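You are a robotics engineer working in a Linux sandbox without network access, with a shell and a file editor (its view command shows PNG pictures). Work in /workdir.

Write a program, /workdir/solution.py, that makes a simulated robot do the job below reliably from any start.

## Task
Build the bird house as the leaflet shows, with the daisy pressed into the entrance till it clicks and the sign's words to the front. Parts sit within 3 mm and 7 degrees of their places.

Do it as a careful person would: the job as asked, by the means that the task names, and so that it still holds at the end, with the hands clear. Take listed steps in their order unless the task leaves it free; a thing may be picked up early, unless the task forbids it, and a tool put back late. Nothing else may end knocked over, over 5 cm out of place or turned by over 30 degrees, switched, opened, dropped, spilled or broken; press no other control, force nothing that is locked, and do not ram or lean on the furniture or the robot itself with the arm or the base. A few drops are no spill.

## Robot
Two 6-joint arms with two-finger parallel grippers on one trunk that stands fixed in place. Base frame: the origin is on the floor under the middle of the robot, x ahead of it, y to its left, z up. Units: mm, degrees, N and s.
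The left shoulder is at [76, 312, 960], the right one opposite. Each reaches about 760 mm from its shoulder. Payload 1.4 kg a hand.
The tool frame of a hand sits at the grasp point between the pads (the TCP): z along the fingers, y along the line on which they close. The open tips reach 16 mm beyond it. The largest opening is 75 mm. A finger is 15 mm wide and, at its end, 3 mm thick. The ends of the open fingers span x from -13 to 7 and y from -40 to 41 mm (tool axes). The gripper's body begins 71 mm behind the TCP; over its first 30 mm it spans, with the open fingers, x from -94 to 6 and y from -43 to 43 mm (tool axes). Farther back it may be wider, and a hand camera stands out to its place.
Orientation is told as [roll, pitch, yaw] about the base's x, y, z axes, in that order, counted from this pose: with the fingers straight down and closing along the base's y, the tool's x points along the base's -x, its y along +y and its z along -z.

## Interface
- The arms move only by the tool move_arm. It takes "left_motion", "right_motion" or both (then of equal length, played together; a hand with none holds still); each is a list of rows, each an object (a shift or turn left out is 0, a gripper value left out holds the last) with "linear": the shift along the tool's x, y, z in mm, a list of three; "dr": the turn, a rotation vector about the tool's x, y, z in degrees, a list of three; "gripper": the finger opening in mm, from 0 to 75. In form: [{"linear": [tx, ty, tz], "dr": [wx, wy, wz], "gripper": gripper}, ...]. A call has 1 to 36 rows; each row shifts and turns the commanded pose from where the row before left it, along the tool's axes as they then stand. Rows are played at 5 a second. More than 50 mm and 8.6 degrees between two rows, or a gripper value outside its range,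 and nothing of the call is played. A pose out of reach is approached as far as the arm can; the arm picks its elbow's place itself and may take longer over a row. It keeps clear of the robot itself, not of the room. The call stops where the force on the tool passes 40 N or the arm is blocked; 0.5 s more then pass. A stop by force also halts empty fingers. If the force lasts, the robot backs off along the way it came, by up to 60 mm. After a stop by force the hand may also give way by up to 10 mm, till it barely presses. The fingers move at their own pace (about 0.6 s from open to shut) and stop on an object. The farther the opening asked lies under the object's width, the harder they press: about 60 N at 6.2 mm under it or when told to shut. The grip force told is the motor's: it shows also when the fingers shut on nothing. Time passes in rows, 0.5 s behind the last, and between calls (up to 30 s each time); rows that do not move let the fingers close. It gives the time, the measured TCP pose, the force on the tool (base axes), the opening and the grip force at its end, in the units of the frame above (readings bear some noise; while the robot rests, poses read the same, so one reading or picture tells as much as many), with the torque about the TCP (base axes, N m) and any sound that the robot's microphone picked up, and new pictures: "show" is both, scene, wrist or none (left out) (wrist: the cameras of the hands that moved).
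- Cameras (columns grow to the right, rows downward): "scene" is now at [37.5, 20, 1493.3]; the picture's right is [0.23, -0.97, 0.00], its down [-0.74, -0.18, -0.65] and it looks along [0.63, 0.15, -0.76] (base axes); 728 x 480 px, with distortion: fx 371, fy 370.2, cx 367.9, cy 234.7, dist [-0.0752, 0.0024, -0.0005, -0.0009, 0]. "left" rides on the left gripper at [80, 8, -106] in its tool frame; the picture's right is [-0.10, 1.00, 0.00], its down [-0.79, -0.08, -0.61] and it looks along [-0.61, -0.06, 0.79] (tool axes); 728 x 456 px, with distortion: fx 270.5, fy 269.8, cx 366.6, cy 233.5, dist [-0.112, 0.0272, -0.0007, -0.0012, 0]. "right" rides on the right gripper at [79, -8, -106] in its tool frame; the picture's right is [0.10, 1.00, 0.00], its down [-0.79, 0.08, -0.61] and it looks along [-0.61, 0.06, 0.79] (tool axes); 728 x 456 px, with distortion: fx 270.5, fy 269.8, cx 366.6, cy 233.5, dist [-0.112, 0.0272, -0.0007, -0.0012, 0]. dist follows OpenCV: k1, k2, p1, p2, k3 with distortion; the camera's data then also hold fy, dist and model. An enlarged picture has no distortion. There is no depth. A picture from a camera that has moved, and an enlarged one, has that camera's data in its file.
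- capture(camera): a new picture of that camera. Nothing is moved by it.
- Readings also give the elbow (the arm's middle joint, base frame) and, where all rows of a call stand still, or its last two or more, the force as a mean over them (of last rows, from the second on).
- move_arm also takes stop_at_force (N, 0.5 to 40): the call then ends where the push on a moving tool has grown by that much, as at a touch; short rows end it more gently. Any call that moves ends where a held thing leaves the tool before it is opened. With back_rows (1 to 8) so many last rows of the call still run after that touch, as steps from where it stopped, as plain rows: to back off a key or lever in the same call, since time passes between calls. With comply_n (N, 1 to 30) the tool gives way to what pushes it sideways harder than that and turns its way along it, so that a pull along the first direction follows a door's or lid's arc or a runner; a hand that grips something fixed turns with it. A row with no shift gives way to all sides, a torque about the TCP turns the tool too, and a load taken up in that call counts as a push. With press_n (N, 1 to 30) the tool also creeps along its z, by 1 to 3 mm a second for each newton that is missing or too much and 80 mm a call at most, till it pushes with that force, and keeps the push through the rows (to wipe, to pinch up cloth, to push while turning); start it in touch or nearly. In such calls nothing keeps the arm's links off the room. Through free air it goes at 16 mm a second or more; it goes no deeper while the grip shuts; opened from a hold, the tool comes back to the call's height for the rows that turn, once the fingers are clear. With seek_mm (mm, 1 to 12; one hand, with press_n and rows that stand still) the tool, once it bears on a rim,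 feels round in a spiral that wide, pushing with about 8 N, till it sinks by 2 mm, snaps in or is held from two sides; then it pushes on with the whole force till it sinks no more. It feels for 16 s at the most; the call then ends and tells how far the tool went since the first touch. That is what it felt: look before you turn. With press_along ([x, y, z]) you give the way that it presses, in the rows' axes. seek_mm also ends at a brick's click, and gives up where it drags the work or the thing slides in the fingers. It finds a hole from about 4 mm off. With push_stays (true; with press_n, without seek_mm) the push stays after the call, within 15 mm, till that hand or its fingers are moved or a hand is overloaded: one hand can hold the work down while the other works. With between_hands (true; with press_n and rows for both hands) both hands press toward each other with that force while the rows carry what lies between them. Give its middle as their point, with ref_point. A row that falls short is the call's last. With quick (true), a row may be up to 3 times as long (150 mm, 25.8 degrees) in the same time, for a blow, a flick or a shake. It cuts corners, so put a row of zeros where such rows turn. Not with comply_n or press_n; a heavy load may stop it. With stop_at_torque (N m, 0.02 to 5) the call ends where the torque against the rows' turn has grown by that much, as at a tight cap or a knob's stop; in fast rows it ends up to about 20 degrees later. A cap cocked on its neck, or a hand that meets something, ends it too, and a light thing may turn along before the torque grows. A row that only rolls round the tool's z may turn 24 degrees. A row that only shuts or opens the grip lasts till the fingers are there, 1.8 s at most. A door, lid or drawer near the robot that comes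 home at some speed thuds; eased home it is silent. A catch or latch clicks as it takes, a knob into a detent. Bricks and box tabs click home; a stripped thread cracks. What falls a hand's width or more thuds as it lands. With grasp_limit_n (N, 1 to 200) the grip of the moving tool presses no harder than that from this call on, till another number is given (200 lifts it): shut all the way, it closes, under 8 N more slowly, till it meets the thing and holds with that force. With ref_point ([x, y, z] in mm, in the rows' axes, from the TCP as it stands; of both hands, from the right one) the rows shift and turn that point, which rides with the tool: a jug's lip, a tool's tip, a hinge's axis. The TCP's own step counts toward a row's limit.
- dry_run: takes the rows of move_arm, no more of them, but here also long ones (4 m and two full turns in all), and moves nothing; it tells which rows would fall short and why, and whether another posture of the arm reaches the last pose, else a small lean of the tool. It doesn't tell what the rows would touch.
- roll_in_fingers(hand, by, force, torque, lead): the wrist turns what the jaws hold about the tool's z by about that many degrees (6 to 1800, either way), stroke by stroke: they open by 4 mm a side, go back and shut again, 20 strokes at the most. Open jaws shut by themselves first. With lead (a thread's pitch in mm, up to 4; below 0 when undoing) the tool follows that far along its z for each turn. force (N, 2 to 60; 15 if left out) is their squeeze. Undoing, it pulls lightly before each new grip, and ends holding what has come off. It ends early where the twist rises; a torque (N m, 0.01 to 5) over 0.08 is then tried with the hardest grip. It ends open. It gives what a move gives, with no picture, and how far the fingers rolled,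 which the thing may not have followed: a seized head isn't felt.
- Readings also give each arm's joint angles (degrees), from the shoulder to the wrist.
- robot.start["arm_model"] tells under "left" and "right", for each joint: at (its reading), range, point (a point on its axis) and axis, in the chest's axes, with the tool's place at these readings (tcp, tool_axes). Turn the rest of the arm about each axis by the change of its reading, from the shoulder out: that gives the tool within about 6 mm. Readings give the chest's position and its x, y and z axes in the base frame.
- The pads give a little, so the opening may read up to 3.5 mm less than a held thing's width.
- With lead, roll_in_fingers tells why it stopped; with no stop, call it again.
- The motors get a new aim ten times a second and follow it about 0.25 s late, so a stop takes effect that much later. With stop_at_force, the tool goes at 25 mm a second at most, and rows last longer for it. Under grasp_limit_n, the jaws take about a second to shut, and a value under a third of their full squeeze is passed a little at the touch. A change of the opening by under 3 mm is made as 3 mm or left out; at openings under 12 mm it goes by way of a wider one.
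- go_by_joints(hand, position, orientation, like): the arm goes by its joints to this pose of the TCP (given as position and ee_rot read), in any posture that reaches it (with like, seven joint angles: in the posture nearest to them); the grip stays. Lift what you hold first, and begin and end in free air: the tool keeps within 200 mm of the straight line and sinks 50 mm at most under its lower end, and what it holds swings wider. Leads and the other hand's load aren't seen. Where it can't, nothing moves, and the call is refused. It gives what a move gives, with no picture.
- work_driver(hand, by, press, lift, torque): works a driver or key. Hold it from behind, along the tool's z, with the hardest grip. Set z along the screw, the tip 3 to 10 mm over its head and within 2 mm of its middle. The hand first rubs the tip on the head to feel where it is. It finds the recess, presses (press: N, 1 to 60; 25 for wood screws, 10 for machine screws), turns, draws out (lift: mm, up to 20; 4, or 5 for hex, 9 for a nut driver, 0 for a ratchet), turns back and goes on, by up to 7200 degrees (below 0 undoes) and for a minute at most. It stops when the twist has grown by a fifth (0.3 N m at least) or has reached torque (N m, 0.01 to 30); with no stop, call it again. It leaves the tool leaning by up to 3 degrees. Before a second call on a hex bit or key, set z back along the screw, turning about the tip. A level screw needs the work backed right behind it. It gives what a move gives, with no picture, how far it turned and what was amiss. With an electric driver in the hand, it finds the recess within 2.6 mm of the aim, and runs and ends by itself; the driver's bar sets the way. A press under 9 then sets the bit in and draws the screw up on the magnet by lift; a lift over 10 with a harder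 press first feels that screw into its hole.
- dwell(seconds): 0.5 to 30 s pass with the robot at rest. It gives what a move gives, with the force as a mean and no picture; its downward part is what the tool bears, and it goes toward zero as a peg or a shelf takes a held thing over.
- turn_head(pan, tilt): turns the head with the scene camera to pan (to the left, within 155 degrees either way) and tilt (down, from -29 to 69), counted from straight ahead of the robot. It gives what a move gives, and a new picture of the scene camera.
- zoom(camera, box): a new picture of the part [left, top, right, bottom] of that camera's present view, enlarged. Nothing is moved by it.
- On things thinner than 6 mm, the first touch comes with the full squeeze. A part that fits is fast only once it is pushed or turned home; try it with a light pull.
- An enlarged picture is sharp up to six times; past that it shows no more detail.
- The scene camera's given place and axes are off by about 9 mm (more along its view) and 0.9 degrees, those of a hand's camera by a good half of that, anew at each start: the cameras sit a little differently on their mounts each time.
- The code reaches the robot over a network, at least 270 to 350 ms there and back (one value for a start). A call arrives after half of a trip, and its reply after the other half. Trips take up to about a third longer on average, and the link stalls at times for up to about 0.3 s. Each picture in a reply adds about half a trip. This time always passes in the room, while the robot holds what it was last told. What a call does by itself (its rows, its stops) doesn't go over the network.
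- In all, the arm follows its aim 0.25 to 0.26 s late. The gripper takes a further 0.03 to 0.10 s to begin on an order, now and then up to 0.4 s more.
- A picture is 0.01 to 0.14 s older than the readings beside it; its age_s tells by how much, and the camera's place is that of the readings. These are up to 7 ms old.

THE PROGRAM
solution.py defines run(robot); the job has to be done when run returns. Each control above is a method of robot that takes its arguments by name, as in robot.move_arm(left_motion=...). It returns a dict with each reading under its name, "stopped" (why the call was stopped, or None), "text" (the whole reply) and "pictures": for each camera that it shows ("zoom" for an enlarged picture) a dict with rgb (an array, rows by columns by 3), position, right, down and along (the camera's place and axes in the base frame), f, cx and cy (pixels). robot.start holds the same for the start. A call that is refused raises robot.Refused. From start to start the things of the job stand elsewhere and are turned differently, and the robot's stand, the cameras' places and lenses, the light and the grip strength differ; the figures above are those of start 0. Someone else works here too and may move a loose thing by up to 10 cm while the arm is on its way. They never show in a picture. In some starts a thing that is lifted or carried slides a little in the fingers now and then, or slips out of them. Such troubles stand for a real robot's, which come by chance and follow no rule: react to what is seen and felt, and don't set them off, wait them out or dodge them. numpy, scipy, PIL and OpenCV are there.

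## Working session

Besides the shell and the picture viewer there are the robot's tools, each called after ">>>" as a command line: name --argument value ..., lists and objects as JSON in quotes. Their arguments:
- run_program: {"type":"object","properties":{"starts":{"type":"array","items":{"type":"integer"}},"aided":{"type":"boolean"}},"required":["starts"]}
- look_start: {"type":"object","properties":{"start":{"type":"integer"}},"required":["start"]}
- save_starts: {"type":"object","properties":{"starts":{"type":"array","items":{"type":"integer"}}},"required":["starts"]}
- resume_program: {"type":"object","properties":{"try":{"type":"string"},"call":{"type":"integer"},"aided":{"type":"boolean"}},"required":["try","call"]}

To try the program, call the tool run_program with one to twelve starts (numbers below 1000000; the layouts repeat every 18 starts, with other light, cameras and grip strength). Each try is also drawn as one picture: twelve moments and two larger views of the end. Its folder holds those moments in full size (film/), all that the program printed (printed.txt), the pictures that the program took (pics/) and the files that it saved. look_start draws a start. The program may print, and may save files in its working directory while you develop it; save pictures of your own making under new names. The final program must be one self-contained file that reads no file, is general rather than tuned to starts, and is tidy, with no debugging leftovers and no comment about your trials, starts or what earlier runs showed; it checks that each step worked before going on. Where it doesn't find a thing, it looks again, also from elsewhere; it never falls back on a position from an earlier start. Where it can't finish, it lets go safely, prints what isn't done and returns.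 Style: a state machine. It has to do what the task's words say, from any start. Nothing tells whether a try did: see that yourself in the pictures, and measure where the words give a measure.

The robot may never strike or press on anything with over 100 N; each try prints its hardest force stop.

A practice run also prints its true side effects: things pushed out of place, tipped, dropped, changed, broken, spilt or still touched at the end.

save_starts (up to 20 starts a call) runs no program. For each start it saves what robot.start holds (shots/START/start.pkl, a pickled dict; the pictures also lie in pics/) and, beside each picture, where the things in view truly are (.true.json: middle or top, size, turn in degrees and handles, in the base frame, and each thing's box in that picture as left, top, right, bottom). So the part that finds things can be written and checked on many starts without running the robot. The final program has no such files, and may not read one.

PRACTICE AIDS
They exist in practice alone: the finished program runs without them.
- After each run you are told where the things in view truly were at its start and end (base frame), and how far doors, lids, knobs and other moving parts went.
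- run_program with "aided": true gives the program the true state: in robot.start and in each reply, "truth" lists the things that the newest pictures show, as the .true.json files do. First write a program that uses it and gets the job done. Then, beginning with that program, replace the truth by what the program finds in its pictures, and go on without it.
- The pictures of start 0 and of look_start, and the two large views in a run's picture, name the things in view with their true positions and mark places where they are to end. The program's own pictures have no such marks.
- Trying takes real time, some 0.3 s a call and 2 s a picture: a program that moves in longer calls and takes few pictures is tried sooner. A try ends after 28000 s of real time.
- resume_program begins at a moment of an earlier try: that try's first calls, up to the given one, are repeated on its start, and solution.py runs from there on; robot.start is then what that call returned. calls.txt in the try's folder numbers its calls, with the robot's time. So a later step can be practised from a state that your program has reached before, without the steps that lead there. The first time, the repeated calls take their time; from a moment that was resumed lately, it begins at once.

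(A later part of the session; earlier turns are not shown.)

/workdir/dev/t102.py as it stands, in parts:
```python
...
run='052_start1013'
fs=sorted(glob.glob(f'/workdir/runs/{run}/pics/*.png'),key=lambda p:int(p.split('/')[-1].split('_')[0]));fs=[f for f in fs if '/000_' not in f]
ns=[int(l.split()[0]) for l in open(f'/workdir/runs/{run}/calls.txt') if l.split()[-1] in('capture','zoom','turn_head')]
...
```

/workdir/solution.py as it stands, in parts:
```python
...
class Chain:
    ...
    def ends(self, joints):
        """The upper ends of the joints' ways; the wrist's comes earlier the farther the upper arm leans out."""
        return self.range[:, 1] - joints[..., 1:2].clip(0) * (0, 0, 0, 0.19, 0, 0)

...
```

>>> run_program --starts '[1020,1021,1022,1023,1024,1025,1026,1027,1028,1029,1030,1031]'

```text
start 1020: the program ran to its end; ended at 1448 s after 747 calls; force stops 0; side effects: none; picture: runs/054_start1020/film.png
truly, at the start (base frame, mm): lawn plate middle [350.0, 42.0, 758.0], turned -82.0 degrees; corner post middle [223.0, 446.0, 812.0], turned -88.0 degrees; corner post middle [226.0, 376.0, 812.0], turned -88.0 degrees; corner post middle [228.0, 306.0, 812.0], turned -88.0 degrees; corner post middle [231.0, 236.0, 812.0], turned -88.0 degrees; side wall middle [315.0, 409.0, 806.0], turned -88.0 degrees; side wall middle [319.0, 279.0, 806.0], turned -88.0 degrees; plain gable middle [425.0, 413.0, 833.0], turned -88.0 degrees; entrance gable middle [429.0, 283.0, 833.0], turned -88.0 degrees; pitched roof middle [418.0, -203.0, 802.0], turned -89.0 degrees; picket fence middle [227.0, -168.0, 782.0], turned -89.0 degrees; picket fence middle [230.0, -268.0, 782.0], turned -89.0 degrees; garden sign middle [312.0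, -346.0, 800.0], turned -89.0 degrees; wooden bird middle [468.0, -333.0, 778.0], turned -167.0 degrees; daisy ring middle [260.0, -373.0, 768.0], turned -1.0 degrees; roof board middle [339.0, -250.0, 759.0], turned -89.0 degrees
truly, at the end (base frame, mm): lawn plate middle [426.0, 27.0, 758.0], turned -89.0 degrees; corner post middle [407.0, -16.0, 811.0], turned -180.0 degrees; corner post middle [405.0, 68.0, 811.0], turned -87.0 degrees; entrance gable middle [407.0, 26.0, 843.0], turned -89.0 degrees; pitched roof middle [448.0, 26.0, 900.0], turned -89.0 degrees; picket fence middle [357.0, 86.0, 780.0], turned -90.0 degrees; picket fence middle [359.0, -34.0, 780.0], turned -89.0 degrees; garden sign middle [379.0, 99.0, 798.0], turned -89.0 degrees; wooden bird middle [448.0, 28.0, 957.0], turned -88.0 degrees; daisy ring middle [401.0, 26.0, 850.0], turned 91.0 degrees; art brush middle [190.0, -540.0, 755.0], turned -90.0 degrees; gel swatch tile middle [290.0, -540.0, 751.0], turned -90.0 degrees; gel swatch tile middle [290.0, -450.0, 751.0], turned -90.0 degrees; gel pot lid middle [300.0, -680.0, 783.0], turned -90.0 degrees; thirty second key middle [457.0, -509.0, 849.0], slid to -0.0 (shut 0.0, open 2.0); sixty second key middle [457.0, -539.0, 849.0], slid to -0.0 (shut 0.0, open 2.0)
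truly, parts that move: thirty second key slides from 0 (shut) to 2 (open) mm: -0 at the start, -0 to -0 on the way, -0 at the end; sixty second key slides from 0 (shut) to 2 (open) mm: -0 at the start, -0 to -0 on the way, -0 at the end; glue nozzle turns from 0 (shut) to 120 (open) degrees: 120 at the start, 120 to 120 on the way, 120 at the end
The bird house is built.

start 1021: the program ran to its end; ended at 1577 s after 790 calls; force stops 0; side effects: none; picture: runs/054_start1021/film.png
truly, at the start (base frame, mm): lawn plate middle [456.0, -74.0, 758.0], turned -168.0 degrees; corner post middle [279.0, 340.0, 812.0], turned -91.0 degrees; corner post middle [278.0, 270.0, 812.0], turned -91.0 degrees; corner post middle [277.0, 200.0, 812.0], turned -91.0 degrees; corner post middle [276.0, 130.0, 812.0], turned -91.0 degrees; side wall middle [368.0, 299.0, 806.0], turned -91.0 degrees; side wall middle [366.0, 169.0, 806.0], turned -91.0 degrees; plain gable middle [478.0, 297.0, 833.0], turned -91.0 degrees; entrance gable middle [476.0, 167.0, 833.0], turned -91.0 degrees; pitched roof middle [465.0, -292.0, 802.0], turned -91.0 degrees; picket fence middle [276.0, -250.0, 782.0], turned -91.0 degrees; picket fence middle [275.0, -350.0, 782.0], turned -91.0 degrees; garden sign middle [354.0, -431.0, 800.0], turned -91.0 degrees; wooden bird middle [572.0, -418.0, 757.0], turned 91.0 degrees; daisy ring middle [351.0, -286.0, 768.0], turned -29.0 degrees; roof board middle [385.0, -336.0, 759.0], turned -91.0 degrees
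truly, at the end (base frame, mm): lawn plate middle [428.0, -28.0, 758.0], turned -89.0 degrees; corner post middle [407.0, 14.0, 811.0], turned -176.0 degrees; corner post middle [490.0, 16.0, 811.0], turned 1.0 degrees; corner post middle [409.0, -70.0, 811.0], turned -1.0 degrees; plain gable middle [491.0, -26.0, 843.0], turned -88.0 degrees; entrance gable middle [408.0, -28.0, 843.0], turned -88.0 degrees; pitched roof middle [449.0, -27.0, 900.0], turned -88.0 degrees; picket fence middle [358.0, 31.0, 780.0], turned -88.0 degrees; picket fence middle [361.0, -90.0, 780.0], turned 91.0 degrees; garden sign middle [380.0, 44.0, 798.0], turned -89.0 degrees; wooden bird middle [449.0, -25.0, 957.0], turned -88.0 degrees; daisy ring middle [403.0, -29.0, 850.0], turned -88.0 degrees; art brush middle [240.0, -640.0, 755.0], turned -90.0 degrees; gel swatch tile middle [340.0, -550.0, 751.0], turned -90.0 degrees; gel swatch tile middle [340.0, -640.0, 751.0], turned -90.0 degrees; blue t-shirt middle [321.0, 743.0, 782.0], its own corners (two of the hem, then the upper outer ends) [[325.0, 664.0, 751.0], [317.0, 736.0, 751.0], [419.0, 792.0, 751.0], [244.0, 688.0, 751.0]], the middle of its top edge [343.0, 827.0, 755.0], 21% lying open
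truly, parts that move: thirty second key slides from 0 (shut) to 2 (open) mm: -0 at the start, -0 to -0 on the way, -0 at the end; sixty second key slides from 0 (shut) to 2 (open) mm: -0 at the start, -0 to -0 on the way, -0 at the end
Setback: the roof is not where it was.
The bird house is built.

start 1022: the program ran to its end; ended at 1360 s after 709 calls; force stops 0; side effects: none; picture: runs/054_start1022/film.png
truly, at the start (base frame, mm): lawn plate middle [472.0, 0.0, 758.0], turned -171.0 degrees; corner post middle [380.0, 410.0, 812.0], turned -91.0 degrees; corner post middle [379.0, 340.0, 812.0], turned -91.0 degrees; corner post middle [379.0, 270.0, 812.0], turned -91.0 degrees; corner post middle [378.0, 200.0, 812.0], turned -91.0 degrees; side wall middle [469.0, 369.0, 806.0], turned -91.0 degrees; side wall middle [468.0, 239.0, 806.0], turned -91.0 degrees; plain gable middle [579.0, 368.0, 833.0], turned -91.0 degrees; entrance gable middle [578.0, 238.0, 833.0], turned -91.0 degrees; pitched roof middle [575.0, -250.0, 802.0], turned -90.0 degrees; picket fence middle [385.0, -210.0, 782.0], turned -90.0 degrees; picket fence middle [385.0, -310.0, 782.0], turned -90.0 degrees; garden sign middle [465.0, -390.0, 800.0], turned -90.0 degrees; daisy ring middle [380.0, -409.0, 768.0], turned 0.0 degrees; wall board middle [489.0, 304.0, 763.0], turned -91.0 degrees; roof board middle [495.0, -295.0, 759.0], turned -90.0 degrees
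truly, at the end (base frame, mm): lawn plate middle [424.0, 27.0, 758.0], turned -90.0 degrees; corner post middle [403.0, 69.0, 811.0], turned -87.0 degrees; corner post middle [404.0, -16.0, 811.0], turned -90.0 degrees; entrance gable middle [404.0, 26.0, 843.0], turned -90.0 degrees; pitched roof middle [445.0, 27.0, 900.0], turned -89.0 degrees; picket fence middle [356.0, 86.0, 780.0], turned -89.0 degrees; picket fence middle [357.0, -34.0, 780.0], turned -90.0 degrees; garden sign middle [377.0, 99.0, 798.0], turned -91.0 degrees; wooden bird middle [445.0, 29.0, 957.0], turned -88.0 degrees; daisy ring middle [398.0, 26.0, 850.0], turned 90.0 degrees; art brush middle [340.0, -590.0, 755.0], turned -90.0 degrees; gel swatch tile middle [440.0, -500.0, 751.0], turned -90.0 degrees; gel swatch tile middle [440.0, -590.0, 751.0], turned -90.0 degrees; gel pot lid middle [450.0, -730.0, 783.0], turned -90.0 degrees; gel pot middle [450.0, -730.0, 768.0], turned -90.0 degrees; blue t-shirt middle [421.0, 793.0, 782.0], its own corners (two of the hem, then the upper outer ends) [[426.0, 714.0, 751.0], [417.0, 786.0, 751.0], [519.0, 842.0, 751.0], [344.0, 738.0, 751.0]], the middle of its top edge [443.0, 877.0, 755.0], 21% lying open
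truly, parts that move: thirty second key slides from 0 (shut) to 2 (open) mm: -0 at the start, -0 to -0 on the way, -0 at the end; sixty second key slides from 0 (shut) to 2 (open) mm: -0 at the start, -0 to -0 on the way, -0 at the end
The bird house is built.

start 1023: the program ran to its end; ended at 1604 s after 832 calls; force stops 0; side effects: none; picture: runs/054_start1023/film.png
truly, at the start (base frame, mm): lawn plate middle [369.0, 77.0, 758.0], turned 71.0 degrees; corner post middle [285.0, 460.0, 812.0], turned -90.0 degrees; corner post middle [285.0, 390.0, 812.0], turned -90.0 degrees; corner post middle [285.0, 320.0, 812.0], turned -90.0 degrees; corner post middle [285.0, 250.0, 812.0], turned -90.0 degrees; side wall middle [375.0, 420.0, 806.0], turned -90.0 degrees; side wall middle [375.0, 290.0, 806.0], turned -90.0 degrees; plain gable middle [485.0, 420.0, 833.0], turned -90.0 degrees; entrance gable middle [485.0, 290.0, 833.0], turned -90.0 degrees; pitched roof middle [494.0, -174.0, 802.0], turned -89.0 degrees; picket fence middle [304.0, -137.0, 782.0], turned -89.0 degrees; picket fence middle [306.0, -237.0, 782.0], turned -89.0 degrees; garden sign middle [387.0, -316.0, 800.0], turned -89.0 degrees; wooden bird middle [506.0, -348.0, 778.0], turned -14.0 degrees; daisy ring middle [371.0, -95.0, 768.0], turned -90.0 degrees; roof board middle [415.0, -220.0, 759.0], turned -89.0 degrees
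truly, at the end (base frame, mm): lawn plate middle [434.0, 47.0, 758.0], turned -90.0 degrees; corner post middle [414.0, 89.0, 811.0], turned -178.0 degrees; corner post middle [415.0, 5.0, 811.0], turned 180.0 degrees; entrance gable middle [415.0, 46.0, 843.0], turned -90.0 degrees; pitched roof middle [455.0, 47.0, 900.0], turned -89.0 degrees; picket fence middle [366.0, 107.0, 780.0], turned -90.0 degrees; picket fence middle [366.0, -12.0, 780.0], turned -90.0 degrees; garden sign middle [389.0, 121.0, 798.0], turned -90.0 degrees; wooden bird middle [455.0, 48.0, 957.0], turned -89.0 degrees; daisy ring middle [409.0, 46.0, 850.0], turned 90.0 degrees; art brush middle [240.0, -540.0, 755.0], turned -90.0 degrees; gel swatch tile middle [340.0, -540.0, 751.0], turned -90.0 degrees; gel swatch tile middle [340.0, -450.0, 751.0], turned -90.0 degrees; gel pot lid middle [350.0, -680.0, 783.0], turned -90.0 degrees; gel pot middle [350.0, -680.0, 768.0], turned -90.0 degrees; thirty second key middle [507.0, -509.0, 849.0], slid to -0.0 (shut 0.0, open 2.0)
truly, parts that move: thirty second key slides from 0 (shut) to 2 (open) mm: -0 at the start, -0 to -0 on the way, -0 at the end; sixty second key slides from 0 (shut) to 2 (open) mm: -0 at the start, -0 to -0 on the way, -0 at the end
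The bird house is built.

start 1024: the program ran to its end; ended at 1484 s after 724 calls; force stops 0; side effects: none; picture: runs/054_start1024/film.png
truly, at the start (base frame, mm): lawn plate middle [418.0, -63.0, 758.0], turned 5.0 degrees; corner post middle [289.0, 336.0, 812.0], turned -93.0 degrees; corner post middle [286.0, 266.0, 812.0], turned -93.0 degrees; corner post middle [282.0, 196.0, 812.0], turned -93.0 degrees; corner post middle [279.0, 126.0, 812.0], turned -93.0 degrees; side wall middle [377.0, 292.0, 806.0], turned -93.0 degrees; side wall middle [371.0, 162.0, 806.0], turned -93.0 degrees; plain gable middle [487.0, 286.0, 833.0], turned -93.0 degrees; entrance gable middle [481.0, 156.0, 833.0], turned -93.0 degrees; pitched roof middle [462.0, -291.0, 802.0], turned -94.0 degrees; picket fence middle [275.0, -239.0, 782.0], turned -94.0 degrees; picket fence middle [268.0, -339.0, 782.0], turned -94.0 degrees; garden sign middle [343.0, -424.0, 800.0], turned -94.0 degrees; wooden bird middle [521.0, -451.0, 778.0], turned -134.0 degrees; daisy ring middle [326.0, -338.0, 768.0], turned -20.0 degrees; roof board middle [379.0, -331.0, 759.0], turned -94.0 degrees
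truly, at the end (base frame, mm): lawn plate middle [441.0, -27.0, 758.0], turned -91.0 degrees; corner post middle [420.0, -69.0, 811.0], turned 178.0 degrees; corner post middle [505.0, 14.0, 811.0], turned -1.0 degrees; corner post middle [421.0, 16.0, 811.0], turned -180.0 degrees; plain gable middle [504.0, -27.0, 843.0], turned -90.0 degrees; entrance gable middle [421.0, -26.0, 843.0], turned -90.0 degrees; pitched roof middle [463.0, -27.0, 900.0], turned -91.0 degrees; picket fence middle [374.0, 34.0, 780.0], turned -91.0 degrees; picket fence middle [372.0, -86.0, 780.0], turned 88.0 degrees; garden sign middle [396.0, 47.0, 798.0], turned -91.0 degrees; wooden bird middle [463.0, -25.0, 957.0], turned -91.0 degrees; daisy ring middle [415.0, -26.0, 850.0], turned -90.0 degrees; art brush middle [240.0, -640.0, 755.0], turned -90.0 degrees; gel swatch tile middle [340.0, -550.0, 751.0], turned -90.0 degrees; gel swatch tile middle [340.0, -640.0, 751.0], turned -90.0 degrees; blue t-shirt middle [321.0, 743.0, 782.0], its own corners (two of the hem, then the upper outer ends) [[325.0, 664.0, 751.0], [317.0, 736.0, 751.0], [419.0, 792.0, 751.0], [244.0, 688.0, 751.0]], the middle of its top edge [343.0, 827.0, 755.0], 21% lying open
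truly, parts that move: thirty second key slides from 0 (shut) to 2 (open) mm: -0 at the start, -0 to -0 on the way, -0 at the end; sixty second key slides from 0 (shut) to 2 (open) mm: -0 at the start, -0 to -0 on the way, -0 at the end
The bird house is built.

start 1025: the program ran to its end; ended at 1399 s after 734 calls; force stops 0; side effects: none; picture: runs/054_start1025/film.png
truly, at the start (base frame, mm): lawn plate middle [375.0, 7.0, 758.0], turned -99.0 degrees; corner post middle [277.0, 422.0, 812.0], turned -90.0 degrees; corner post middle [277.0, 352.0, 812.0], turned -90.0 degrees; corner post middle [278.0, 282.0, 812.0], turned -90.0 degrees; corner post middle [278.0, 212.0, 812.0], turned -90.0 degrees; side wall middle [367.0, 383.0, 806.0], turned -90.0 degrees; side wall middle [368.0, 253.0, 806.0], turned -90.0 degrees; plain gable middle [477.0, 384.0, 833.0], turned -90.0 degrees; entrance gable middle [478.0, 254.0, 833.0], turned -90.0 degrees; pitched roof middle [475.0, -231.0, 802.0], turned -84.0 degrees; picket fence middle [282.0, -210.0, 782.0], turned -84.0 degrees; picket fence middle [292.0, -310.0, 782.0], turned -84.0 degrees; garden sign middle [379.0, -382.0, 800.0], turned -84.0 degrees; wooden bird middle [514.0, -388.0, 778.0], turned -173.0 degrees; daisy ring middle [359.0, -200.0, 768.0], turned -170.0 degrees; roof board middle [399.0, -284.0, 759.0], turned -84.0 degrees
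truly, at the end (base frame, mm): lawn plate middle [427.0, 29.0, 758.0], turned -91.0 degrees; corner post middle [406.0, -13.0, 811.0], turned 179.0 degrees; corner post middle [407.0, 71.0, 811.0], turned 1.0 degrees; entrance gable middle [407.0, 29.0, 843.0], turned -91.0 degrees; pitched roof middle [449.0, 28.0, 900.0], turned -91.0 degrees; picket fence middle [360.0, 90.0, 780.0], turned 90.0 degrees; picket fence middle [358.0, -30.0, 780.0], turned 89.0 degrees; garden sign middle [382.0, 103.0, 798.0], turned -91.0 degrees; wooden bird middle [448.0, 30.0, 957.0], turned -91.0 degrees; daisy ring middle [402.0, 29.0, 850.0], turned 90.0 degrees; art brush middle [240.0, -590.0, 755.0], turned -90.0 degrees; gel swatch tile middle [340.0, -500.0, 751.0], turned -90.0 degrees; gel swatch tile middle [340.0, -590.0, 751.0], turned -90.0 degrees; gel pot lid middle [350.0, -730.0, 783.0], turned -90.0 degrees; thirty second key middle [507.0, -559.0, 849.0], slid to -0.0 (shut 0.0, open 2.0); gel pot middle [350.0, -730.0, 768.0], turned -90.0 degrees
truly, parts that move: thirty second key slides from 0 (shut) to 2 (open) mm: -0 at the start, -0 to -0 on the way, -0 at the end; sixty second key slides from 0 (shut) to 2 (open) mm: -0 at the start, -0 to -0 on the way, -0 at the end
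The bird house is built.

start 1026: the program ran to its end; ended at 1371 s after 731 calls; force stops 0; side effects: none; picture: runs/054_start1026/film.png
truly, at the start (base frame, mm): lawn plate middle [487.0, 36.0, 758.0], turned -91.0 degrees; corner post middle [377.0, 444.0, 812.0], turned -96.0 degrees; corner post middle [369.0, 374.0, 812.0], turned -96.0 degrees; corner post middle [362.0, 305.0, 812.0], turned -96.0 degrees; corner post middle [355.0, 235.0, 812.0], turned -96.0 degrees; side wall middle [462.0, 395.0, 806.0], turned -96.0 degrees; side wall middle [449.0, 266.0, 806.0], turned -96.0 degrees; plain gable middle [571.0, 384.0, 833.0], turned -96.0 degrees; entrance gable middle [558.0, 254.0, 833.0], turned -96.0 degrees; pitched roof middle [573.0, -189.0, 802.0], turned -89.0 degrees; picket fence middle [382.0, -154.0, 782.0], turned -89.0 degrees; picket fence middle [385.0, -254.0, 782.0], turned -89.0 degrees; garden sign middle [467.0, -332.0, 800.0], turned -89.0 degrees; wooden bird middle [582.0, -333.0, 779.0], turned -89.0 degrees; daisy ring middle [467.0, -214.0, 768.0], turned -94.0 degrees; art brush middle [340.0, -540.0, 755.0], turned -90.0 degrees
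truly, at the end (base frame, mm): lawn plate middle [432.0, 31.0, 758.0], turned -90.0 degrees; corner post middle [412.0, -11.0, 811.0], turned -91.0 degrees; corner post middle [412.0, 73.0, 811.0], turned -88.0 degrees; entrance gable middle [412.0, 30.0, 843.0], turned -90.0 degrees; pitched roof middle [454.0, 31.0, 900.0], turned -89.0 degrees; picket fence middle [364.0, 91.0, 780.0], turned -90.0 degrees; picket fence middle [364.0, -29.0, 780.0], turned -90.0 degrees; garden sign middle [386.0, 104.0, 798.0], turned -90.0 degrees; wooden bird middle [454.0, 32.0, 957.0], turned -90.0 degrees; daisy ring middle [407.0, 30.0, 850.0], turned 90.0 degrees; art brush middle [340.0, -540.0, 755.0], turned -90.0 degrees; gel swatch tile middle [440.0, -540.0, 751.0], turned -90.0 degrees; gel swatch tile middle [440.0, -450.0, 751.0], turned -90.0 degrees; gel pot lid middle [450.0, -680.0, 783.0], turned -90.0 degrees; gel pot middle [450.0, -680.0, 768.0], turned -90.0 degrees; wall board middle [475.0, 328.0, 763.0], turned -96.0 degrees
truly, parts that move: thirty second key slides from 0 (shut) to 2 (open) mm: -0 at the start, -0 to -0 on the way, -0 at the end; sixty second key slides from 0 (shut) to 2 (open) mm: -0 at the start, -0 to -0 on the way, -0 at the end
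The bird house is built.

start 1027: the program ran to its end; ended at 1539 s after 817 calls; force stops 0; side effects: none; picture: runs/054_start1027/film.png
truly, at the start (base frame, mm): lawn plate middle [385.0, 25.0, 758.0], turned -6.0 degrees; corner post middle [282.0, 452.0, 812.0], turned -88.0 degrees; corner post middle [284.0, 382.0, 812.0], turned -88.0 degrees; corner post middle [287.0, 312.0, 812.0], turned -88.0 degrees; corner post middle [290.0, 242.0, 812.0], turned -88.0 degrees; side wall middle [373.0, 415.0, 806.0], turned -88.0 degrees; side wall middle [378.0, 286.0, 806.0], turned -88.0 degrees; plain gable middle [483.0, 420.0, 833.0], turned -88.0 degrees; entrance gable middle [488.0, 290.0, 833.0], turned -88.0 degrees; pitched roof middle [490.0, -195.0, 802.0], turned -89.0 degrees; picket fence middle [299.0, -159.0, 782.0], turned -89.0 degrees; picket fence middle [302.0, -259.0, 782.0], turned -89.0 degrees; garden sign middle [384.0, -337.0, 800.0], turned -89.0 degrees; wooden bird middle [458.0, -357.0, 763.0], turned 107.0 degrees; daisy ring middle [386.0, -142.0, 768.0], turned -2.0 degrees; roof board middle [411.0, -241.0, 759.0], turned -89.0 degrees
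truly, at the end (base frame, mm): lawn plate middle [434.0, 25.0, 758.0], turned -91.0 degrees; corner post middle [414.0, -17.0, 811.0], turned 177.0 degrees; corner post middle [415.0, 67.0, 811.0], turned -178.0 degrees; entrance gable middle [414.0, 25.0, 843.0], turned -91.0 degrees; pitched roof middle [455.0, 25.0, 900.0], turned -90.0 degrees; picket fence middle [367.0, 85.0, 780.0], turned -90.0 degrees; picket fence middle [366.0, -35.0, 780.0], turned -91.0 degrees; garden sign middle [389.0, 98.0, 798.0], turned -91.0 degrees; wooden bird middle [455.0, 26.0, 957.0], turned -88.0 degrees; daisy ring middle [409.0, 25.0, 850.0], turned -90.0 degrees; art brush middle [240.0, -540.0, 755.0], turned -90.0 degrees; gel swatch tile middle [340.0, -540.0, 751.0], turned -90.0 degrees; gel swatch tile middle [340.0, -450.0, 751.0], turned -90.0 degrees; gel pot lid middle [350.0, -680.0, 783.0], turned -90.0 degrees; gel pot middle [350.0, -680.0, 768.0], turned -90.0 degrees; sixty second key middle [507.0, -539.0, 849.0], slid to -0.0 (shut 0.0, open 2.0)
truly, parts that move: thirty second key slides from 0 (shut) to 2 (open) mm: -0 at the start, -0 to -0 on the way, -0 at the end; sixty second key slides from 0 (shut) to 2 (open) mm: -0 at the start, -0 to -0 on the way, -0 at the end
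Setback: the fingers are stopped short of the entrance gable.
The bird house is built.

start 1028: the program ran to its end; ended at 2105 s after 1091 calls; force stops 0; side effects: none; picture: runs/054_start1028/film.png
truly, at the start (base frame, mm): lawn plate middle [557.0, 98.0, 758.0], turned 179.0 degrees; corner post middle [420.0, 497.0, 812.0], turned -90.0 degrees; corner post middle [420.0, 427.0, 812.0], turned -90.0 degrees; corner post middle [421.0, 357.0, 812.0], turned -90.0 degrees; corner post middle [421.0, 287.0, 812.0], turned -90.0 degrees; side wall middle [510.0, 457.0, 806.0], turned -90.0 degrees; side wall middle [511.0, 327.0, 806.0], turned -90.0 degrees; plain gable middle [620.0, 458.0, 833.0], turned -90.0 degrees; entrance gable middle [621.0, 328.0, 833.0], turned -90.0 degrees; pitched roof middle [615.0, -149.0, 802.0], turned -92.0 degrees; picket fence middle [427.0, -103.0, 782.0], turned -92.0 degrees; picket fence middle [423.0, -203.0, 782.0], turned -92.0 degrees; garden sign middle [501.0, -285.0, 800.0], turned -92.0 degrees; wooden bird middle [674.0, -299.0, 778.0], turned -23.0 degrees; daisy ring middle [494.0, -148.0, 768.0], turned 70.0 degrees; art brush middle [390.0, -490.0, 755.0], turned -90.0 degrees
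truly, at the end (base frame, mm): lawn plate middle [450.0, 75.0, 758.0], turned -89.0 degrees; corner post middle [429.0, 116.0, 811.0], turned -86.0 degrees; corner post middle [514.0, 117.0, 811.0], turned -89.0 degrees; corner post middle [515.0, 34.0, 811.0], turned 179.0 degrees; corner post middle [431.0, 32.0, 811.0], turned 0.0 degrees; side wall middle [472.0, 117.0, 816.0], turned -179.0 degrees; side wall middle [473.0, 33.0, 816.0], turned -179.0 degrees; plain gable middle [515.0, 75.0, 843.0], turned -89.0 degrees; entrance gable middle [431.0, 74.0, 843.0], turned -89.0 degrees; pitched roof middle [473.0, 75.0, 900.0], turned -89.0 degrees; picket fence middle [382.0, 134.0, 780.0], turned -89.0 degrees; picket fence middle [383.0, 14.0, 780.0], turned -90.0 degrees; garden sign middle [403.0, 147.0, 798.0], turned -90.0 degrees; wooden bird middle [473.0, 76.0, 957.0], turned -90.0 degrees; daisy ring middle [426.0, 74.0, 850.0], turned 91.0 degrees; art brush middle [390.0, -490.0, 755.0], turned -90.0 degrees
truly, parts that move: thirty second key slides from 0 (shut) to 2 (open) mm: -0 at the start, -0 to -0 on the way, -0 at the end
Setback: the side wall is not to be seen in its place.
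Setback: the post is not where it was.
Setback: the post is not where it was.
Setback: the post is not where it was.
Setback: the post is not where it was.
Setback: the side wall is not to be seen in its place.
Setback: the side wall does not go in.
The bird house is built.

start 1029: the program ran to its end; ended at 1476 s after 763 calls; force stops 0; side effects: none; picture: runs/054_start1029/film.png
truly, at the start (base frame, mm): lawn plate middle [331.0, 16.0, 758.0], turned -99.0 degrees; corner post middle [224.0, 416.0, 812.0], turned -92.0 degrees; corner post middle [221.0, 346.0, 812.0], turned -92.0 degrees; corner post middle [218.0, 276.0, 812.0], turned -92.0 degrees; corner post middle [216.0, 206.0, 812.0], turned -92.0 degrees; side wall middle [312.0, 372.0, 806.0], turned -92.0 degrees; side wall middle [307.0, 242.0, 806.0], turned -92.0 degrees; plain gable middle [422.0, 368.0, 833.0], turned -92.0 degrees; entrance gable middle [417.0, 238.0, 833.0], turned -92.0 degrees; pitched roof middle [436.0, -233.0, 802.0], turned -96.0 degrees; picket fence middle [252.0, -172.0, 782.0], turned -96.0 degrees; picket fence middle [241.0, -271.0, 782.0], turned -96.0 degrees; garden sign middle [311.0, -360.0, 800.0], turned -96.0 degrees; wooden bird middle [425.0, -376.0, 779.0], turned -96.0 degrees; daisy ring middle [325.0, -214.0, 768.0], turned 32.0 degrees; roof board middle [352.0, -269.0, 759.0], turned -96.0 degrees
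truly, at the end (base frame, mm): lawn plate middle [425.0, 39.0, 758.0], turned -89.0 degrees; corner post middle [405.0, -3.0, 811.0], turned 180.0 degrees; corner post middle [404.0, 81.0, 811.0], turned -87.0 degrees; entrance gable middle [405.0, 38.0, 843.0], turned -89.0 degrees; pitched roof middle [447.0, 39.0, 900.0], turned -89.0 degrees; picket fence middle [356.0, 98.0, 780.0], turned -89.0 degrees; picket fence middle [358.0, -22.0, 780.0], turned -89.0 degrees; garden sign middle [378.0, 111.0, 798.0], turned -89.0 degrees; wooden bird middle [447.0, 41.0, 957.0], turned -89.0 degrees; daisy ring middle [399.0, 38.0, 850.0], turned -89.0 degrees; art brush middle [190.0, -590.0, 755.0], turned -90.0 degrees; gel swatch tile middle [290.0, -500.0, 751.0], turned -90.0 degrees; gel swatch tile middle [290.0, -590.0, 751.0], turned -90.0 degrees; thirty second key middle [457.0, -559.0, 849.0], slid to -0.0 (shut 0.0, open 2.0); sixty second key middle [457.0, -589.0, 849.0], slid to -0.0 (shut 0.0, open 2.0); gel pot lid middle [300.0, -730.0, 783.0], turned -90.0 degrees
truly, parts that move: thirty second key slides from 0 (shut) to 2 (open) mm: -0 at the start, -0 to -0 on the way, -0 at the end; sixty second key slides from 0 (shut) to 2 (open) mm: -0 at the start, -0 to -0 on the way, -0 at the end
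Setback: the fingers are stopped short of the post.
The bird house is built.

start 1030: the program ran to its end; ended at 1423 s after 706 calls; force stops 0; side effects: none; picture: runs/054_start1030/film.png
truly, at the start (base frame, mm): lawn plate middle [410.0, 16.0, 758.0], turned -88.0 degrees; corner post middle [288.0, 426.0, 812.0], turned -93.0 degrees; corner post middle [285.0, 356.0, 812.0], turned -93.0 degrees; corner post middle [282.0, 287.0, 812.0], turned -93.0 degrees; corner post middle [278.0, 217.0, 812.0], turned -93.0 degrees; side wall middle [376.0, 382.0, 806.0], turned -93.0 degrees; side wall middle [370.0, 252.0, 806.0], turned -93.0 degrees; plain gable middle [486.0, 377.0, 833.0], turned -93.0 degrees; entrance gable middle [480.0, 247.0, 833.0], turned -93.0 degrees; pitched roof middle [486.0, -233.0, 802.0], turned -91.0 degrees; picket fence middle [297.0, -188.0, 782.0], turned -91.0 degrees; picket fence middle [295.0, -288.0, 782.0], turned -91.0 degrees; garden sign middle [373.0, -370.0, 800.0], turned -91.0 degrees; wooden bird middle [538.0, -393.0, 778.0], turned -162.0 degrees; daisy ring middle [354.0, -225.0, 768.0], turned -152.0 degrees; roof board middle [405.0, -276.0, 759.0], turned -91.0 degrees
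truly, at the end (base frame, mm): lawn plate middle [436.0, 19.0, 758.0], turned -94.0 degrees; corner post middle [413.0, -22.0, 811.0], turned 176.0 degrees; corner post middle [418.0, 63.0, 811.0], turned -1.0 degrees; entrance gable middle [416.0, 20.0, 843.0], turned -94.0 degrees; pitched roof middle [458.0, 18.0, 900.0], turned -93.0 degrees; picket fence middle [371.0, 83.0, 780.0], turned 87.0 degrees; picket fence middle [364.0, -36.0, 780.0], turned -94.0 degrees; garden sign middle [394.0, 95.0, 798.0], turned -94.0 degrees; wooden bird middle [458.0, 19.0, 957.0], turned -92.0 degrees; daisy ring middle [410.0, 20.0, 850.0], turned 86.0 degrees; art brush middle [240.0, -590.0, 755.0], turned -90.0 degrees; gel swatch tile middle [340.0, -500.0, 751.0], turned -90.0 degrees; gel swatch tile middle [340.0, -590.0, 751.0], turned -90.0 degrees; gel pot lid middle [350.0, -730.0, 783.0], turned -90.0 degrees; thirty second key middle [507.0, -559.0, 849.0], slid to -0.0 (shut 0.0, open 2.0); sixty second key middle [507.0, -589.0, 849.0], slid to -0.0 (shut 0.0, open 2.0)
truly, parts that move: thirty second key slides from 0 (shut) to 2 (open) mm: -0 at the start, -0 to -0 on the way, -0 at the end; sixty second key slides from 0 (shut) to 2 (open) mm: -0 at the start, -0 to -0 on the way, -0 at the end
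The bird house is built.

start 1031: the program ran to its end; ended at 1348 s after 696 calls; force stops 0; side effects: none; picture: runs/054_start1031/film.png
truly, at the start (base frame, mm): lawn plate middle [438.0, 105.0, 758.0], turned -94.0 degrees; corner post middle [337.0, 483.0, 812.0], turned -88.0 degrees; corner post middle [339.0, 413.0, 812.0], turned -88.0 degrees; corner post middle [341.0, 343.0, 812.0], turned -88.0 degrees; corner post middle [343.0, 273.0, 812.0], turned -88.0 degrees; side wall middle [428.0, 446.0, 806.0], turned -88.0 degrees; side wall middle [432.0, 316.0, 806.0], turned -88.0 degrees; plain gable middle [538.0, 449.0, 833.0], turned -88.0 degrees; entrance gable middle [542.0, 319.0, 833.0], turned -88.0 degrees; pitched roof middle [516.0, -145.0, 802.0], turned -90.0 degrees; picket fence middle [326.0, -105.0, 782.0], turned -90.0 degrees; picket fence middle [326.0, -205.0, 782.0], turned -90.0 degrees; garden sign middle [406.0, -285.0, 800.0], turned -90.0 degrees; wooden bird middle [521.0, -288.0, 779.0], turned -90.0 degrees; daisy ring middle [412.0, -183.0, 768.0], turned -94.0 degrees; wall board middle [450.0, 382.0, 763.0], turned -88.0 degrees
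truly, at the end (base frame, mm): lawn plate middle [427.0, 75.0, 758.0], turned -88.0 degrees; corner post middle [408.0, 32.0, 811.0], turned -88.0 degrees; corner post middle [405.0, 117.0, 811.0], turned -86.0 degrees; entrance gable middle [407.0, 74.0, 843.0], turned -89.0 degrees; pitched roof middle [448.0, 76.0, 900.0], turned -88.0 degrees; picket fence middle [357.0, 134.0, 780.0], turned -88.0 degrees; picket fence middle [360.0, 13.0, 780.0], turned -89.0 degrees; garden sign middle [378.0, 147.0, 798.0], turned -88.0 degrees; wooden bird middle [448.0, 78.0, 957.0], turned -88.0 degrees; daisy ring middle [402.0, 74.0, 850.0], turned 92.0 degrees; art brush middle [290.0, -490.0, 755.0], turned -90.0 degrees; gel pot lid middle [400.0, -630.0, 783.0], turned -90.0 degrees; gel swatch tile middle [390.0, -490.0, 751.0], turned -90.0 degrees; gel pot middle [400.0, -630.0, 768.0], turned -90.0 degrees; gel swatch tile middle [390.0, -400.0, 751.0], turned -90.0 degrees; sixty second key middle [557.0, -489.0, 849.0], slid to -0.0 (shut 0.0, open 2.0)
truly, parts that move: thirty second key slides from 0 (shut) to 2 (open) mm: -0 at the start, -0 to -0 on the way, -0 at the end; sixty second key slides from 0 (shut) to 2 (open) mm: -0 at the start, -0 to -0 on the way, -0 at the end
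The bird house is built.
```

```bash
cd /workdir && cat src/*.py | diff - solution.py && echo "solution = src" && ls runs/054_start1028 runs/054_start1028/film && python - <<'E'
import glob,cv2,numpy as np
ims=[]
for s in range(1020,1032):
    run=f'/workdir/runs/054_start{s}'
    fs=sorted(glob.glob(run+'/pics/*.png'),key=lambda p:int(p.split('/')[-1].split('_')[0]))
    im=cv2.imread(fs[-1]);h,w=im.shape[:2];k=min(480/w,400/h);im=cv2.resize(im,None,fx=k,fy=k,interpolation=cv2.INTER_AREA)
    c=np.zeros((400,480,3),np.uint8);c[:im.shape[0],:im.shape[1]]=im
    cv2.putText(c,str(s),(5,22),0,0.7,(0,0,255),2);ims.append(c)
cv2.imwrite('/tmp/ends.png',np.vstack([np.hstack(ims[i:i+4]) for i in (0,4,8)]))
E
```

```text
solution = src
runs/054_start1028:
calls.txt
film
film.png
pics
printed.txt
solution.py

runs/054_start1028/film:
00_0s.png
01_79s.png
02_209s.png
03_376s.png
04_598s.png
05_736s.png
06_1029s.png
07_1281s.png
08_1517s.png
09_1660s.png
10_1957s.png
11_2105s.png
```

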